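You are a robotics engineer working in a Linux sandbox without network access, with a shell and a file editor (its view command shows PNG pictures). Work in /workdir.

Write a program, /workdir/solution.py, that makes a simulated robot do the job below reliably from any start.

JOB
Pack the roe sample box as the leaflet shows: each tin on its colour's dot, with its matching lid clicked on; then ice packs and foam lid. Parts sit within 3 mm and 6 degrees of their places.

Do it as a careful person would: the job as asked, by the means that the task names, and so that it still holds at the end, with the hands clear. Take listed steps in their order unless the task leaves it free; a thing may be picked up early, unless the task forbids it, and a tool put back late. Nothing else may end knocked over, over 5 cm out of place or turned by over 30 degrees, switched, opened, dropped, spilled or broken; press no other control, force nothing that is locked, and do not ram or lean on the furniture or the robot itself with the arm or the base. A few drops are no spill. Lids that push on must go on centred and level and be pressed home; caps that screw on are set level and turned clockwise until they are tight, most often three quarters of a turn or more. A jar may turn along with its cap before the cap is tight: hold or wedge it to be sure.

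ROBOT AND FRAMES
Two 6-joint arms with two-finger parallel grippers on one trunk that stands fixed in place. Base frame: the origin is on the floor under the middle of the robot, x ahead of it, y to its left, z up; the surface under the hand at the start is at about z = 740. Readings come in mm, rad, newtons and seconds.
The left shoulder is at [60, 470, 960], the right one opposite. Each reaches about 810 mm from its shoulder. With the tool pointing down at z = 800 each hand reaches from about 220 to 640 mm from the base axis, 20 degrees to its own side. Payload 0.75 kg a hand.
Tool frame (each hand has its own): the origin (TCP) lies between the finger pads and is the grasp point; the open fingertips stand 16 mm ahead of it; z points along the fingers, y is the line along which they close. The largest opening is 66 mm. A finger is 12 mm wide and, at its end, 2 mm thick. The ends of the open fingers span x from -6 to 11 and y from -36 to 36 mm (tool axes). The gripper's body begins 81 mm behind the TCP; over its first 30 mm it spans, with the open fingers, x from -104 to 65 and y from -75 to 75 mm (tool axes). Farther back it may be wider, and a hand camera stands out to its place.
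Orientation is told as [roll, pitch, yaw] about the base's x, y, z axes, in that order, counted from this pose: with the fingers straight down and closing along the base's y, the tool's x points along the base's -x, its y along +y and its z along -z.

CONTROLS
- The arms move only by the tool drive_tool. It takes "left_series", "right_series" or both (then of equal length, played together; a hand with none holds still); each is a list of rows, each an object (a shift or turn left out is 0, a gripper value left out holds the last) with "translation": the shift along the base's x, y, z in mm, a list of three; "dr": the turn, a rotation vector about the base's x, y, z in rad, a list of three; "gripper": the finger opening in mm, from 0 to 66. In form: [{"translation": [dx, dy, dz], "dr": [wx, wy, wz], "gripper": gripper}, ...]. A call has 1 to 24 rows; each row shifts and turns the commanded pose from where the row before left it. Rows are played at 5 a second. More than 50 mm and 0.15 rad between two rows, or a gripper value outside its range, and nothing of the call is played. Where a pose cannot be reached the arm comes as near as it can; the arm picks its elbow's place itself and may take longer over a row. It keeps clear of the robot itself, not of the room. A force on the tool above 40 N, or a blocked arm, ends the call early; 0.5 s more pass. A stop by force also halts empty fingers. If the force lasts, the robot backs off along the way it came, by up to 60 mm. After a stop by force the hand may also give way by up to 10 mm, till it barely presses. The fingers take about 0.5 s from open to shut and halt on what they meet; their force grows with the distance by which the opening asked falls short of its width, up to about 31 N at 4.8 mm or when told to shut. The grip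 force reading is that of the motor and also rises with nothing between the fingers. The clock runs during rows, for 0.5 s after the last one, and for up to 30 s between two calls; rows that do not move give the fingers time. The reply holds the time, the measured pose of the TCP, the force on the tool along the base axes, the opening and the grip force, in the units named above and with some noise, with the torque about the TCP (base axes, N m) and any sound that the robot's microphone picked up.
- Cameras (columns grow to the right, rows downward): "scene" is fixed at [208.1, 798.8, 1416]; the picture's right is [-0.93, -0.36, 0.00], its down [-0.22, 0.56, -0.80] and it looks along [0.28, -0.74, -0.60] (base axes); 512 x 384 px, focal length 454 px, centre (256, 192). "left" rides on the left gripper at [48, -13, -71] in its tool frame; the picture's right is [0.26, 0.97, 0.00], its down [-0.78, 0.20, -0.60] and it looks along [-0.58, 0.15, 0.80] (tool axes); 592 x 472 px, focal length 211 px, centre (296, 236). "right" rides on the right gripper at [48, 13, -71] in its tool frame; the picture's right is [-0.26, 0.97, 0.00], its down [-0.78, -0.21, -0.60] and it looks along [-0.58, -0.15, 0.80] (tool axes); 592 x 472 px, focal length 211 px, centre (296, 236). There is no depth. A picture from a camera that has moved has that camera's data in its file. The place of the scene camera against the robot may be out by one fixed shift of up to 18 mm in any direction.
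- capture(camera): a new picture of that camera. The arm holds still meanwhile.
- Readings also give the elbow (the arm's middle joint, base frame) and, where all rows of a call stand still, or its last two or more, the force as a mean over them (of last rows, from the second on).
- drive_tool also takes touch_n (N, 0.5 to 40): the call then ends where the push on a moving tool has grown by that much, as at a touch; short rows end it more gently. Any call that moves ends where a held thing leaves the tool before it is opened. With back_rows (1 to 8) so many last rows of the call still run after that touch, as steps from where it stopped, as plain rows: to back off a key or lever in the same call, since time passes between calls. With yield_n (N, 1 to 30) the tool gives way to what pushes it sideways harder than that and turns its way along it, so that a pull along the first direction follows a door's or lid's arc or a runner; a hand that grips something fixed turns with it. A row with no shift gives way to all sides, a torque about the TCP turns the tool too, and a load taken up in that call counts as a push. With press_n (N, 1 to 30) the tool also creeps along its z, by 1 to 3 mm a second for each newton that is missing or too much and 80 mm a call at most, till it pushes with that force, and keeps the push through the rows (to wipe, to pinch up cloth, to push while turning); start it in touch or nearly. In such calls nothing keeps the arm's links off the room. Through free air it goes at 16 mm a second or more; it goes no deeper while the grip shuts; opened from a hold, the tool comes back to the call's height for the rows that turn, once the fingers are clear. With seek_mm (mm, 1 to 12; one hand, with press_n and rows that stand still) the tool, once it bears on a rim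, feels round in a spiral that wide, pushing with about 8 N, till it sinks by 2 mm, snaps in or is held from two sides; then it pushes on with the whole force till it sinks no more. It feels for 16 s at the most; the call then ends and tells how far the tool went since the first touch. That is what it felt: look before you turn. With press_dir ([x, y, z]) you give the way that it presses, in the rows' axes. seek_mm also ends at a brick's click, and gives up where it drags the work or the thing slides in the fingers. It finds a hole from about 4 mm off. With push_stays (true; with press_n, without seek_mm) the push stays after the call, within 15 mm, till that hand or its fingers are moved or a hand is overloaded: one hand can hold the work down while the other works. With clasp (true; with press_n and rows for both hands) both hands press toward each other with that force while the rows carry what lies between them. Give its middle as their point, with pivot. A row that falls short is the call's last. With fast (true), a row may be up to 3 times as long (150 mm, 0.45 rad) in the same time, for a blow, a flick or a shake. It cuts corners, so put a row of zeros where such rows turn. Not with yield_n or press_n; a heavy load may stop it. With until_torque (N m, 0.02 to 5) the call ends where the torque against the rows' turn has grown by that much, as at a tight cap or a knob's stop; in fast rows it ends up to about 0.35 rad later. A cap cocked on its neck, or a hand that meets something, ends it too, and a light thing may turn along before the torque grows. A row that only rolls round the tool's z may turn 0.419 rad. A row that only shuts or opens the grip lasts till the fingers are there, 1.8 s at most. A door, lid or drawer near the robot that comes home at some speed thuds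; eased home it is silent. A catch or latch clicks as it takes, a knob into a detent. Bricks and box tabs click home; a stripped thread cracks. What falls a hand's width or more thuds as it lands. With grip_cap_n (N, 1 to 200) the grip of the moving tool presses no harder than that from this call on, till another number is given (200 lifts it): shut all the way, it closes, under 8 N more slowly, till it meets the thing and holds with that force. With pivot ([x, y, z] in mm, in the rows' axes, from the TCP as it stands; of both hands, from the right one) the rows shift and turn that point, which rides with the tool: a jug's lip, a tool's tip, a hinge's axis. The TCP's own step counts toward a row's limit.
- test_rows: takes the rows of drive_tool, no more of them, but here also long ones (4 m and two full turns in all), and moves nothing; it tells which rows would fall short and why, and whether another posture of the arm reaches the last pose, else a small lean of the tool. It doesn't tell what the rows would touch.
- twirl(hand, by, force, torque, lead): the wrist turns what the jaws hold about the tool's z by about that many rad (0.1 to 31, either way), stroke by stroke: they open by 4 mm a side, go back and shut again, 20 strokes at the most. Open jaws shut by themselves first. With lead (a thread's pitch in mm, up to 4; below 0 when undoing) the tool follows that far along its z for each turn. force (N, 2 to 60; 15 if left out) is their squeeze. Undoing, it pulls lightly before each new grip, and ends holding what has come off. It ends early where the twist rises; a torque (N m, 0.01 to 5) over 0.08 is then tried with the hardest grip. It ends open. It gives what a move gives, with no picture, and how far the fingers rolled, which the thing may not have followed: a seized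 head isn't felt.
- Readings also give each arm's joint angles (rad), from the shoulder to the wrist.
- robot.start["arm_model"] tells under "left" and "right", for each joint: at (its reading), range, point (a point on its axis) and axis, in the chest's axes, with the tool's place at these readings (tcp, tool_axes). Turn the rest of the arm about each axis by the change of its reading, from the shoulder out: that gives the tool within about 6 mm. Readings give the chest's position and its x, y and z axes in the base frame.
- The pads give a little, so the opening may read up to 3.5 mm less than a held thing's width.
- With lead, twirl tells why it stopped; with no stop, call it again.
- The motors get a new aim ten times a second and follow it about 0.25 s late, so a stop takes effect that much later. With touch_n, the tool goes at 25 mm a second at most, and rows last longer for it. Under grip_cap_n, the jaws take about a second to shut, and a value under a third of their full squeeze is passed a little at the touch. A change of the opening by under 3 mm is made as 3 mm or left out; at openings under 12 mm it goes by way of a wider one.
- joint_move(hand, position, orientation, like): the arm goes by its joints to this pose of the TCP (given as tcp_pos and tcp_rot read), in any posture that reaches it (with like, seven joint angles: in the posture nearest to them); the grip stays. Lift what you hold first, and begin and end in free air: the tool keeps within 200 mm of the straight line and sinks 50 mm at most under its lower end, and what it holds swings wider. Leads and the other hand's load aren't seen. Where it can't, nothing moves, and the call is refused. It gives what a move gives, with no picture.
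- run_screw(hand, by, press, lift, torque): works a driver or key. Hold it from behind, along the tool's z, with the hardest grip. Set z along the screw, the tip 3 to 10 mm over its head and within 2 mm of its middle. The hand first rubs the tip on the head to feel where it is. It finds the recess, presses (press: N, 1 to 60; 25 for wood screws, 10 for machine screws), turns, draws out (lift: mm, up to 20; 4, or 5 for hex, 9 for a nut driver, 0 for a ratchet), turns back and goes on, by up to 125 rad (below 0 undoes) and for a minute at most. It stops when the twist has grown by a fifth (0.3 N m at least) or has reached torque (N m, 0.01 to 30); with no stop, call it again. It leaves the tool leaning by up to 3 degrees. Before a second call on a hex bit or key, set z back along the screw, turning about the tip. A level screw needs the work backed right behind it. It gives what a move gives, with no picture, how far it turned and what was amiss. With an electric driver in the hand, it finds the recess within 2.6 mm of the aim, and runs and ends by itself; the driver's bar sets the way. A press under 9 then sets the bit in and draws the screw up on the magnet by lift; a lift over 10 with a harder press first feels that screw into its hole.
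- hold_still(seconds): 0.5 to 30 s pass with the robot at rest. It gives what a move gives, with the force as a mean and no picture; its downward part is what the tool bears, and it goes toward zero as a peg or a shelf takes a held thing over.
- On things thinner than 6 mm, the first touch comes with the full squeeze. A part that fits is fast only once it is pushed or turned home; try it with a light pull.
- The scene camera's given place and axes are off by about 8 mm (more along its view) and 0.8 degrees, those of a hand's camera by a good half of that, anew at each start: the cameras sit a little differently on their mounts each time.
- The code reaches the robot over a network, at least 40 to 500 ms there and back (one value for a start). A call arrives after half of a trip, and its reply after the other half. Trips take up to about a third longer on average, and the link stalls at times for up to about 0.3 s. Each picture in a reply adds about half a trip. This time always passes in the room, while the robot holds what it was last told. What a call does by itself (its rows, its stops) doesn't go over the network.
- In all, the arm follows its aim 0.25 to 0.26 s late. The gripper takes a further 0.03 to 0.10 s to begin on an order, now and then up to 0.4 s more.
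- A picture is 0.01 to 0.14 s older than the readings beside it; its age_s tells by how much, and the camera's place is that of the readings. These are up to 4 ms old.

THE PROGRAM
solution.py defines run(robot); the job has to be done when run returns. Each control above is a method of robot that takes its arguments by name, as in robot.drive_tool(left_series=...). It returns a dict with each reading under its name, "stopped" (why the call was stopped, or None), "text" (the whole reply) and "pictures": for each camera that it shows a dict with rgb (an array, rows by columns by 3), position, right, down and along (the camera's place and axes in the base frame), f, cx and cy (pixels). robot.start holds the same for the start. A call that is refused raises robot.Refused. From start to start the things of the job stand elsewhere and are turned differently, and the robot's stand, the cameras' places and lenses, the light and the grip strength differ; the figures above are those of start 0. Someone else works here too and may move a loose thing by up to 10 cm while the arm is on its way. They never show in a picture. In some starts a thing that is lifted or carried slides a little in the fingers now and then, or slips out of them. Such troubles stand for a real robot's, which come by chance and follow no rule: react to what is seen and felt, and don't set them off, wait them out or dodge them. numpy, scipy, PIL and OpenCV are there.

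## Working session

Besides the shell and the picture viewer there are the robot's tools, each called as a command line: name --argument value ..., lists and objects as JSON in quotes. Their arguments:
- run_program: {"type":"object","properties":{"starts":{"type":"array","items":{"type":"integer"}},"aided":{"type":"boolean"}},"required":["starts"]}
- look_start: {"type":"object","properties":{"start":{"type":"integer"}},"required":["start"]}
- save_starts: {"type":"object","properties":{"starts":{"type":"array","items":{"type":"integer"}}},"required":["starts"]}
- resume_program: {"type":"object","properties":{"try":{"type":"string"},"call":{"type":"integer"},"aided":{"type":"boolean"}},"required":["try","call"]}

Start 0 reads:
time: 0.0
left_tcp_pos: [329.0, 257.5, 1084.0]
left_tcp_rot: [0.009, 0.012, -0.002]
left_wrist_force: [-1.0, -0.1, 0.8]
left_ft_torque: [-0.02, 0.0, 0.01]
left_opening: 66.0
left_grip_force: 0.1
left_joint angles: [0.668, -0.044, 0.0, 1.543, 0.002, 1.656, 0.665]
left_elbow: [96.1, 441.1, 1262.1]
right_tcp_pos: [284.3, -48.0, 1043.7]
right_tcp_rot: [-0.012, 0.007, 0.005]
right_wrist_force: [0.8, -0.2, 0.0]
right_ft_torque: [0.01, 0.03, 0.02]
right_opening: 66.0
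right_grip_force: 0.1
right_joint angles: [1.082, 0.447, 0.0, 0.993, 0.0, 1.716, 1.077]
right_elbow: [146.0, -307.9, 1205.1]
chest position: [-0.2, 0.0, 960.0]
chest axes: [[1.0, 0.0, 0.0], [0.0, 1.0, 0.0], [0.0, 0.0, 1.0]]
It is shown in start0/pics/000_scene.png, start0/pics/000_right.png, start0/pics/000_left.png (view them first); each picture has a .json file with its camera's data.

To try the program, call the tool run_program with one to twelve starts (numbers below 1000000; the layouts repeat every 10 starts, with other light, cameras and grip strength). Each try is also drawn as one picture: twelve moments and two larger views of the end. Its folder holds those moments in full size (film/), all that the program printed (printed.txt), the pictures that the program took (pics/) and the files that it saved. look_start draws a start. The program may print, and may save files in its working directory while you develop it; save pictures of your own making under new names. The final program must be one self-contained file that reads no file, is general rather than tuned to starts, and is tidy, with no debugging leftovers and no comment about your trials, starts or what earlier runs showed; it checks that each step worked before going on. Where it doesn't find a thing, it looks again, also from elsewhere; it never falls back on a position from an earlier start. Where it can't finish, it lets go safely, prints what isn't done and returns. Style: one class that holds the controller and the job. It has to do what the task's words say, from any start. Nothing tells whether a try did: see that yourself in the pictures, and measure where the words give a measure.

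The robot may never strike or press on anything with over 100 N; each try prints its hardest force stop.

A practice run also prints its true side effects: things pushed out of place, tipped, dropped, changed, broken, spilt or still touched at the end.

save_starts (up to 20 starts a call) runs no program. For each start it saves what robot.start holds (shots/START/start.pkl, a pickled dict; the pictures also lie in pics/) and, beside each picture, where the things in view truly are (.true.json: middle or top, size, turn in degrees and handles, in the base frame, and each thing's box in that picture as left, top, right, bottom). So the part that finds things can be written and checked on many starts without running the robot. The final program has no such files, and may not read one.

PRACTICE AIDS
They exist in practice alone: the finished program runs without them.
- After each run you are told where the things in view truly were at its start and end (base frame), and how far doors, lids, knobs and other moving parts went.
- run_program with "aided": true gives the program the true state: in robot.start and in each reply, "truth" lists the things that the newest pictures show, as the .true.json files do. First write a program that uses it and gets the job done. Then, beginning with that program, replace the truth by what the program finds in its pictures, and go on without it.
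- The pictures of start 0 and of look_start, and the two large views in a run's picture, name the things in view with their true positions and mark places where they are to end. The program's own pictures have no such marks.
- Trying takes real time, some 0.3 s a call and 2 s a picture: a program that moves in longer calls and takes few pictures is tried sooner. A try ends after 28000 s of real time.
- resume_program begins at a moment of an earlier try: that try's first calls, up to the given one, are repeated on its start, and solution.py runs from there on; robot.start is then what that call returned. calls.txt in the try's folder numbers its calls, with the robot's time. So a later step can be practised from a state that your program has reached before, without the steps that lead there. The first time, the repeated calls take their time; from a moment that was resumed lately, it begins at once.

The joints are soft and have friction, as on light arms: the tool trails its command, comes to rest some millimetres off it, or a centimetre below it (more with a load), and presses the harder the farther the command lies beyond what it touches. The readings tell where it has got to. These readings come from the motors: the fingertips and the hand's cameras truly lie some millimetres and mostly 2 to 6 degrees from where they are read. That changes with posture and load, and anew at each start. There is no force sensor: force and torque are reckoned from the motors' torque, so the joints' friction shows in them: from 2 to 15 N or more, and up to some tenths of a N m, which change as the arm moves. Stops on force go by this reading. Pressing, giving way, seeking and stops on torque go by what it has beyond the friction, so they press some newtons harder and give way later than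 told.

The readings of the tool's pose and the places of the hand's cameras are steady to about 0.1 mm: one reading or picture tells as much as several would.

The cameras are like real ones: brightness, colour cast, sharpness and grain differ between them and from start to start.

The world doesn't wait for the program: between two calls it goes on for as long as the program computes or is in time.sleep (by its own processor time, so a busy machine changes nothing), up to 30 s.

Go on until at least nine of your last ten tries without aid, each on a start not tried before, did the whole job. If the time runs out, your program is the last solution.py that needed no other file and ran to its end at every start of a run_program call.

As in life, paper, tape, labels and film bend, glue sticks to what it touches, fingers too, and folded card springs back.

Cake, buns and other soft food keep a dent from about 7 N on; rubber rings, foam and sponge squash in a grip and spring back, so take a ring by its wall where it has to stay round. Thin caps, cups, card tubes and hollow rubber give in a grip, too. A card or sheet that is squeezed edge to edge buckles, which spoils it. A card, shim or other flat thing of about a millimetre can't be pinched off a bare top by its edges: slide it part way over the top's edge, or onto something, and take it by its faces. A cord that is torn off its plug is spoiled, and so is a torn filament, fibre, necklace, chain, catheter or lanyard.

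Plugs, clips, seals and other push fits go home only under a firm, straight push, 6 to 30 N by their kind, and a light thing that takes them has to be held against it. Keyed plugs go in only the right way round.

```bash
cd /workdir; ls -laR . | head -50; cat start0/pics/*.json; nproc; free -g; python3 -c "import cv2, scipy, numpy; print(cv2.__version__, scipy.__version__, numpy.__version__)"
```

```text
.:
total 16
drwxr-xr-x  4 agent agent 4096 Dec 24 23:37 .
drwxr-xr-x 22 root  root  4096 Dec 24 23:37 ..
drwxr-xr-x  2 agent agent 4096 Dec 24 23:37 pics
drwxr-xr-x  3 agent agent 4096 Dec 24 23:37 start0

./pics:
total 8
drwxr-xr-x 2 agent agent 4096 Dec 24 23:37 .
drwxr-xr-x 4 agent agent 4096 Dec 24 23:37 ..

./start0:
total 12
drwxr-xr-x 3 agent agent 4096 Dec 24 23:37 .
drwxr-xr-x 4 agent agent 4096 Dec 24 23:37 ..
drwxr-xr-x 2 agent agent 4096 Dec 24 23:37 pics

./start0/pics:
total 1092
drwxr-xr-x 2 agent agent   4096 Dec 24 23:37 .
drwxr-xr-x 3 agent agent   4096 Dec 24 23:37 ..
-rw-r--r-- 1 agent agent    195 Jan  1  1970 000_left.json
-rw-r--r-- 1 agent agent 364169 Jan  1  1970 000_left.png
-rw-r--r-- 1 agent agent    197 Jan  1  1970 000_right.json
-rw-r--r-- 1 agent agent 410085 Jan  1  1970 000_right.png
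-rw-r--r-- 1 agent agent    195 Jan  1  1970 000_scene.json
-rw-r--r-- 1 agent agent 317125 Jan  1  1970 000_scene.png
{"position": [280.8, 245.1, 1154.4], "right": [-0.2552, 0.9668, 0.0103], "down": [0.7827, 0.2004, 0.5892], "along": [0.5676, 0.1584, -0.808], "f": 210.6, "cx": 296.0, "cy": 236.0, "age_s": 0.107}{"position": [237.0, -34.0, 1116.0], "right": [0.2498, 0.9682, -0.0145], "down": [0.7809, -0.1927, 0.5941], "along": [0.5725, -0.1597, -0.8042], "f": 210.6, "cx": 296.0, "cy": 236.0, "age_s": 0.11}{"position": [208.1, 798.8, 1416.0], "right": [-0.9343, -0.3564, 0.0], "down": [-0.2152, 0.5641, -0.7971], "along": [0.2841, -0.7448, -0.6038], "f": 454.3, "cx": 256.0, "cy": 192.0, "age_s": 0.1}2
               total        used        free      shared  buff/cache   available
Mem:               3           0           3           0           0           3
Swap:              0           0           0
4.12.0 1.16.1 2.3.5
```

View /workdir/start0/pics/000_scene.png

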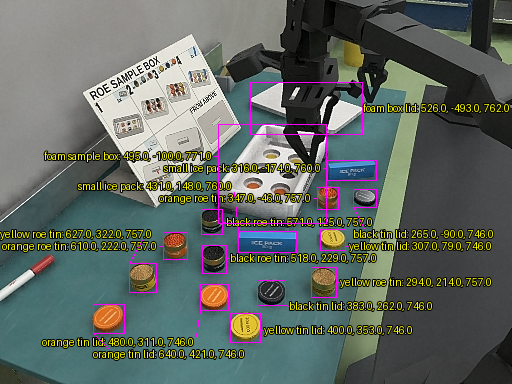

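View /workdir/start0/pics/000_right.png

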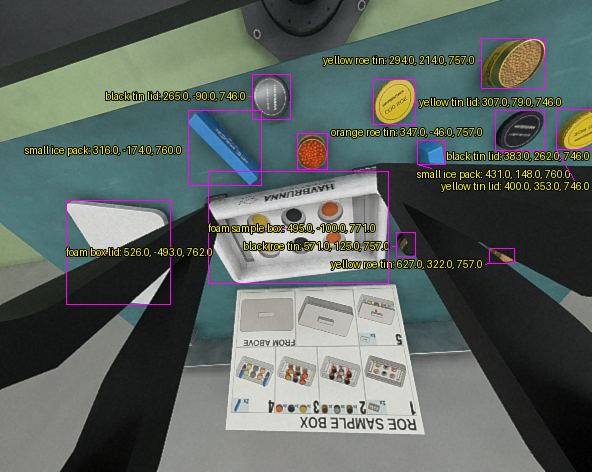

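View /workdir/start0/pics/000_left.png

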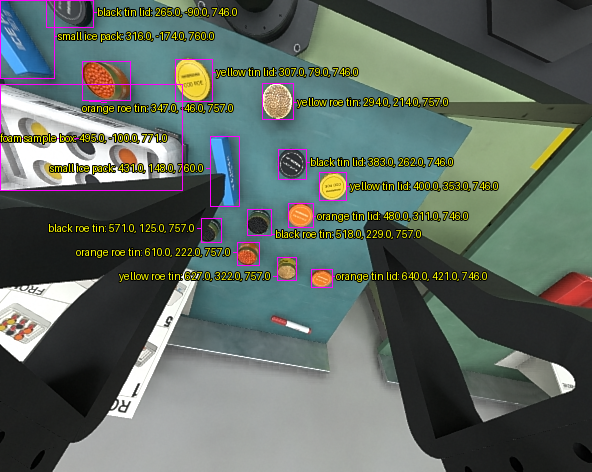

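save_starts --starts '[0,1,2,3,4,5,6,7,8,9,10,11,12,13,14,15,16,17,18,19]'

```text
shots/0: start.pkl, pics/000_scene.true.json, pics/000_right.true.json, pics/000_left.true.json
shots/1: start.pkl, pics/000_scene.true.json, pics/000_right.true.json, pics/000_left.true.json
shots/2: start.pkl, pics/000_scene.true.json, pics/000_right.true.json, pics/000_left.true.json
shots/3: start.pkl, pics/000_scene.true.json, pics/000_right.true.json, pics/000_left.true.json
shots/4: start.pkl, pics/000_scene.true.json, pics/000_right.true.json, pics/000_left.true.json
shots/5: start.pkl, pics/000_scene.true.json, pics/000_right.true.json, pics/000_left.true.json
shots/6: start.pkl, pics/000_scene.true.json, pics/000_right.true.json, pics/000_left.true.json
shots/7: start.pkl, pics/000_scene.true.json, pics/000_right.true.json, pics/000_left.true.json
shots/8: start.pkl, pics/000_scene.true.json, pics/000_right.true.json, pics/000_left.true.json
shots/9: start.pkl, pics/000_scene.true.json, pics/000_right.true.json, pics/000_left.true.json
shots/10: start.pkl, pics/000_scene.true.json, pics/000_right.true.json, pics/000_left.true.json
shots/11: start.pkl, pics/000_scene.true.json, pics/000_right.true.json, pics/000_left.true.json
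shots/12: start.pkl, pics/000_scene.true.json, pics/000_right.true.json, pics/000_left.true.json
shots/13: start.pkl, pics/000_scene.true.json, pics/000_right.true.json, pics/000_left.true.json
shots/14: start.pkl, pics/000_scene.true.json, pics/000_right.true.json, pics/000_left.true.json
shots/15: start.pkl, pics/000_scene.true.json, pics/000_right.true.json, pics/000_left.true.json
shots/16: start.pkl, pics/000_scene.true.json, pics/000_right.true.json, pics/000_left.true.json
shots/17: start.pkl, pics/000_scene.true.json, pics/000_right.true.json, pics/000_left.true.json
shots/18: start.pkl, pics/000_scene.true.json, pics/000_right.true.json, pics/000_left.true.json
shots/19: start.pkl, pics/000_scene.true.json, pics/000_right.true.json, pics/000_left.true.json
```

```bash
cd /workdir; ls shots/0 shots/0/pics; cat shots/0/pics/000_scene.true.json; python3 -c "
import pickle
s=pickle.load(open('shots/0/start.pkl','rb'))
for k,v in s.items():
    if k=='pictures':
        for c,p in v.items(): print(c,{a:(b.shape if a=='rgb' else b) for a,b in p.items()})
    else: print(k,v)
"
```

```text
shots/0:
pics
start.pkl

shots/0/pics:
000_left.json
000_left.png
000_left.true.json
000_right.json
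000_right.png
000_right.true.json
000_scene.json
000_scene.png
000_scene.true.json
{"time_s": 0.0, "things": [{"name": "orange roe tin", "centre": [610.0, 222.0, 757.0], "size": [46.0, 46.0, 34.0], "yaw": -104.0, "tilt": 0, "foot_top_z": [740.0, 774.0], "box": [163, 232, 187, 259]}, {"name": "orange roe tin", "centre": [347.0, -46.0, 757.0], "size": [46.0, 46.0, 34.0], "yaw": 19.0, "tilt": 0, "foot_top_z": [740.0, 774.0], "box": [317, 187, 338, 209]}, {"name": "black roe tin", "centre": [518.0, 229.0, 757.0], "size": [46.0, 46.0, 34.0], "yaw": 9.0, "tilt": 0, "foot_top_z": [740.0, 774.0], "box": [202, 245, 226, 273]}, {"name": "black roe tin", "centre": [571.0, 125.0, 757.0], "size": [46.0, 46.0, 34.0], "yaw": -61.0, "tilt": 0, "foot_top_z": [740.0, 774.0], "box": [201, 209, 222, 234]}, {"name": "yellow roe tin", "centre": [627.0, 322.0, 757.0], "size": [46.0, 46.0, 34.0], "yaw": 77.0, "tilt": 0, "foot_top_z": [740.0, 774.0], "box": [129, 263, 156, 292]}, {"name": "yellow roe tin", "centre": [294.0, 214.0, 757.0], "size": [46.0, 46.0, 34.0], "yaw": -66.0, "tilt": 0, "foot_top_z": [740.0, 774.0], "box": [311, 267, 336, 297]}, {"name": "small ice pack", "centre": [431.0, 148.0, 760.0], "size": [120.0, 20.0, 40.0], "yaw": -162.0, "tilt": 0, "foot_top_z": [740.0, 780.0], "box": [238, 231, 296, 252]}, {"name": "small ice pack", "centre": [316.0, -174.0, 760.0], "size": [120.0, 20.0, 40.0], "yaw": -153.0, "tilt": 0, "foot_top_z": [740.0, 780.0], "box": [327, 160, 376, 180]}, {"name": "foam box lid", "centre": [526.0, -493.0, 762.0], "size": [326.0, 186.0, 44.0], "yaw": -19.0, "tilt": 0, "foot_top_z": [740.0, 784.0], "box": [250, 82, 362, 134]}, {"name": "orange tin lid", "centre": [480.0, 311.0, 746.0], "size": [53.0, 53.0, 12.0], "yaw": 82.0, "tilt": 0, "foot_top_z": [740.0,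 752.0], "box": [200, 284, 228, 310]}, {"name": "orange tin lid", "centre": [640.0, 421.0, 746.0], "size": [53.0, 53.0, 12.0], "yaw": 80.0, "tilt": 0, "foot_top_z": [740.0, 752.0], "box": [93, 304, 124, 333]}, {"name": "black tin lid", "centre": [383.0, 262.0, 746.0], "size": [53.0, 53.0, 12.0], "yaw": 75.0, "tilt": 0, "foot_top_z": [740.0, 752.0], "box": [257, 280, 285, 305]}, {"name": "black tin lid", "centre": [265.0, -90.0, 746.0], "size": [53.0, 53.0, 12.0], "yaw": -14.0, "tilt": 0, "foot_top_z": [740.0, 752.0], "box": [353, 189, 376, 207]}, {"name": "yellow tin lid", "centre": [307.0, 79.0, 746.0], "size": [53.0, 53.0, 12.0], "yaw": 115.0, "tilt": 0, "foot_top_z": [740.0, 752.0], "box": [320, 229, 345, 250]}, {"name": "yellow tin lid", "centre": [400.0, 353.0, 746.0], "size": [53.0, 53.0, 12.0], "yaw": -64.0, "tilt": 0, "foot_top_z": [740.0, 752.0], "box": [230, 313, 260, 342]}, {"name": "foam sample box", "centre": [495.0, -100.0, 771.0], "size": [326.0, 186.0, 62.0], "yaw": -90.0, "tilt": 0, "foot_top_z": [740.0, 802.0], "box": [218, 124, 326, 223]}]}stopped None
text time: 0.0
left_tcp_pos: [329.0, 257.5, 1084.0]
left_tcp_rot: [0.009, 0.012, -0.002]
left_wrist_force: [-1.0, -0.1, 0.8]
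left_ft_torque: [-0.02, 0.0, 0.01]
left_opening: 66.0
left_grip_force: 0.1
left_joint angles: [0.668, -0.044, 0.0, 1.543, 0.002, 1.656, 0.665]
left_elbow: [96.1, 441.1, 1262.1]
right_tcp_pos: [284.3, -48.0, 1043.7]
right_tcp_rot: [-0.012, 0.007, 0.005]
right_wrist_force: [0.8, -0.2, 0.0]
right_ft_torque: [0.01, 0.03, 0.02]
right_opening: 66.0
right_grip_force: 0.1
right_joint angles: [1.082, 0.447, 0.0, 0.993, 0.0, 1.716, 1.077]
right_elbow: [146.0, -307.9, 1205.1]
chest position: [-0.2, 0.0, 960.0]
chest axes: [[1.0, 0.0, 0.0], [0.0, 1.0, 0.0], [0.0, 0.0, 1.0]]
time 0.0
left_tcp_pos [329.0, 257.5, 1084.0]
left_tcp_rot [0.009, 0.012, -0.002]
left_wrist_force [-1.0, -0.1, 0.8]
left_ft_torque [-0.02, 0.0, 0.01]
left_opening 66.0
left_grip_force 0.1
left_joint angles [0.668, -0.044, 0.0, 1.543, 0.002, 1.656, 0.665]
left_elbow [96.1, 441.1, 1262.1]
right_tcp_pos [284.3, -48.0, 1043.7]
right_tcp_rot [-0.012, 0.007, 0.005]
right_wrist_force [0.8, -0.2, 0.0]
right_ft_torque [0.01, 0.03, 0.02]
right_opening 66.0
right_grip_force 0.1
right_joint angles [1.082, 0.447, 0.0, 0.993, 0.0, 1.716, 1.077]
right_elbow [146.0, -307.9, 1205.1]
chest position [-0.2, 0.0, 960.0]
chest axes [[1.0, 0.0, 0.0], [0.0, 1.0, 0.0], [0.0, 0.0, 1.0]]
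scene {'position': array([ 208.1,  798.8, 1416. ]), 'right': array([-0.9343, -0.3564,  0.    ]), 'down': array([-0.2152,  0.5641, -0.7971]), 'along': array([ 0.2841, -0.7448, -0.6038]), 'f': 454.3, 'cx': 256.0, 'cy': 192.0, 'age_s': 0.1, 'rgb': (384, 512, 3)}
right {'position': array([ 237.,  -34., 1116.]), 'right': array([ 0.2498,  0.9682, -0.0145]), 'down': array([ 0.7809, -0.1927,  0.5941]), 'along': array([ 0.5725, -0.1597, -0.8042]), 'f': 210.6, 'cx': 296.0, 'cy': 236.0, 'age_s': 0.11, 'rgb': (472, 592, 3)}
left {'position': array([ 280.8,  245.1, 1154.4]), 'right': array([-0.2552,  0.9668,  0.0103]), 'down': array([0.7827, 0.2004, 0.5892]), 'along': array([ 0.5676,  0.1584, -0.808 ]), 'f': 210.6, 'cx': 296.0, 'cy': 236.0, 'age_s': 0.107, 'rgb': (472, 592, 3)}
arm_model {'left': {'at': [0.66776, -0.04346, 0.0, 1.54305, 0.00105, 1.65702, 0.66445], 'range': [[-3.05433, 3.05433], [-1.81514, 1.22173], [0.0, 0.0], [0.03491, 3.10669], [-3.05433, 3.05433], [-1.8326, 2.19911], [-3.05433, 3.05433]], 'point': [[60.0, 470.0, -48.0], [60.0, 470.0, 0.0], [60.0, 470.0, 0.0], [96.5, 441.2, 302.3], [253.1, 317.7, 316.5], [331.5, 255.9, 323.6], [330.1, 256.8, 218.9]], 'axis': [[0.0, 0.0, -1.0], [0.6192, 0.7852, 0.0], [0.0, 0.0, 0.0], [0.6192, 0.7852, 0.0], [-0.7832, 0.6176, -0.0712], [0.6193, 0.7852, -0.0011], [0.0125, -0.0085, 0.9999]], 'slides': [False, False, False, False, False, False, False], 'tcp': [329.0, 257.6, 123.9], 'tool_axes': [[-0.9999, 0.0025, 0.0117], [0.0026, 1.0, 0.0084], [-0.0117, 0.0085, -0.9999]]}, 'right': {'at': [1.08228, 0.44698, 0.0, 0.99379, 0.00087, 1.71531, 1.07634], 'range': [[-3.05433, 3.05433], [-1.81514, 1.22173], [0.0, 0.0], [0.03491, 3.10669], [-3.05433, 3.05433], [-1.8326, 2.19911], [-3.05433, 3.05433]], 'point': [[60.0, -470.0, -48.0], [60.0, -470.0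, 0.0], [60.0, -470.0, 0.0], [146.1, -308.1, 244.8], [239.1, -132.9, 270.7], [285.7, -45.4, 283.7], [284.9, -46.7, 178.9]], 'axis': [[0.0, 0.0, 1.0], [-0.883, 0.4693, 0.0], [0.0, 0.0, 0.0], [-0.883, 0.4693, 0.0], [0.4654, 0.8756, 0.1296], [-0.8831, 0.4692, 0.0008], [-0.0076, -0.0124, -0.9999]], 'slides': [False, False, False, False, False, False, False], 'tcp': [284.2, -47.9, 83.9], 'tool_axes': [[-1.0, -0.0052, 0.0068], [-0.0053, 0.9999, -0.0124], [-0.0068, -0.0124, -0.9999]]}}
```

```bash
cd /workdir; mkdir -p v; python3 -c "
import pickle,cv2,numpy as np
for g in range(3):
  ims=[]
  for i in range(g*4,g*4+4):
    s=pickle.load(open(f'shots/{i}/start.pkl','rb'))
    ims.append(cv2.resize(s['pictures']['scene']['rgb'][:,:,::-1],None,fx=1.5,fy=1.5,interpolation=cv2.INTER_CUBIC))
  cv2.imwrite(f'v/sc{g}.png',np.vstack([np.hstack(ims[:2]),np.hstack(ims[2:])]))
s=pickle.load(open(f'shots/0/start.pkl','rb'))
im=s['pictures']['right']['rgb'][:,:,::-1]
cv2.imwrite('v/leaf.png',cv2.resize(im[160:440,190:440][::-1,::-1],None,fx=4,fy=4,interpolation=cv2.INTER_CUBIC))
"
```

```text
(no output)
```

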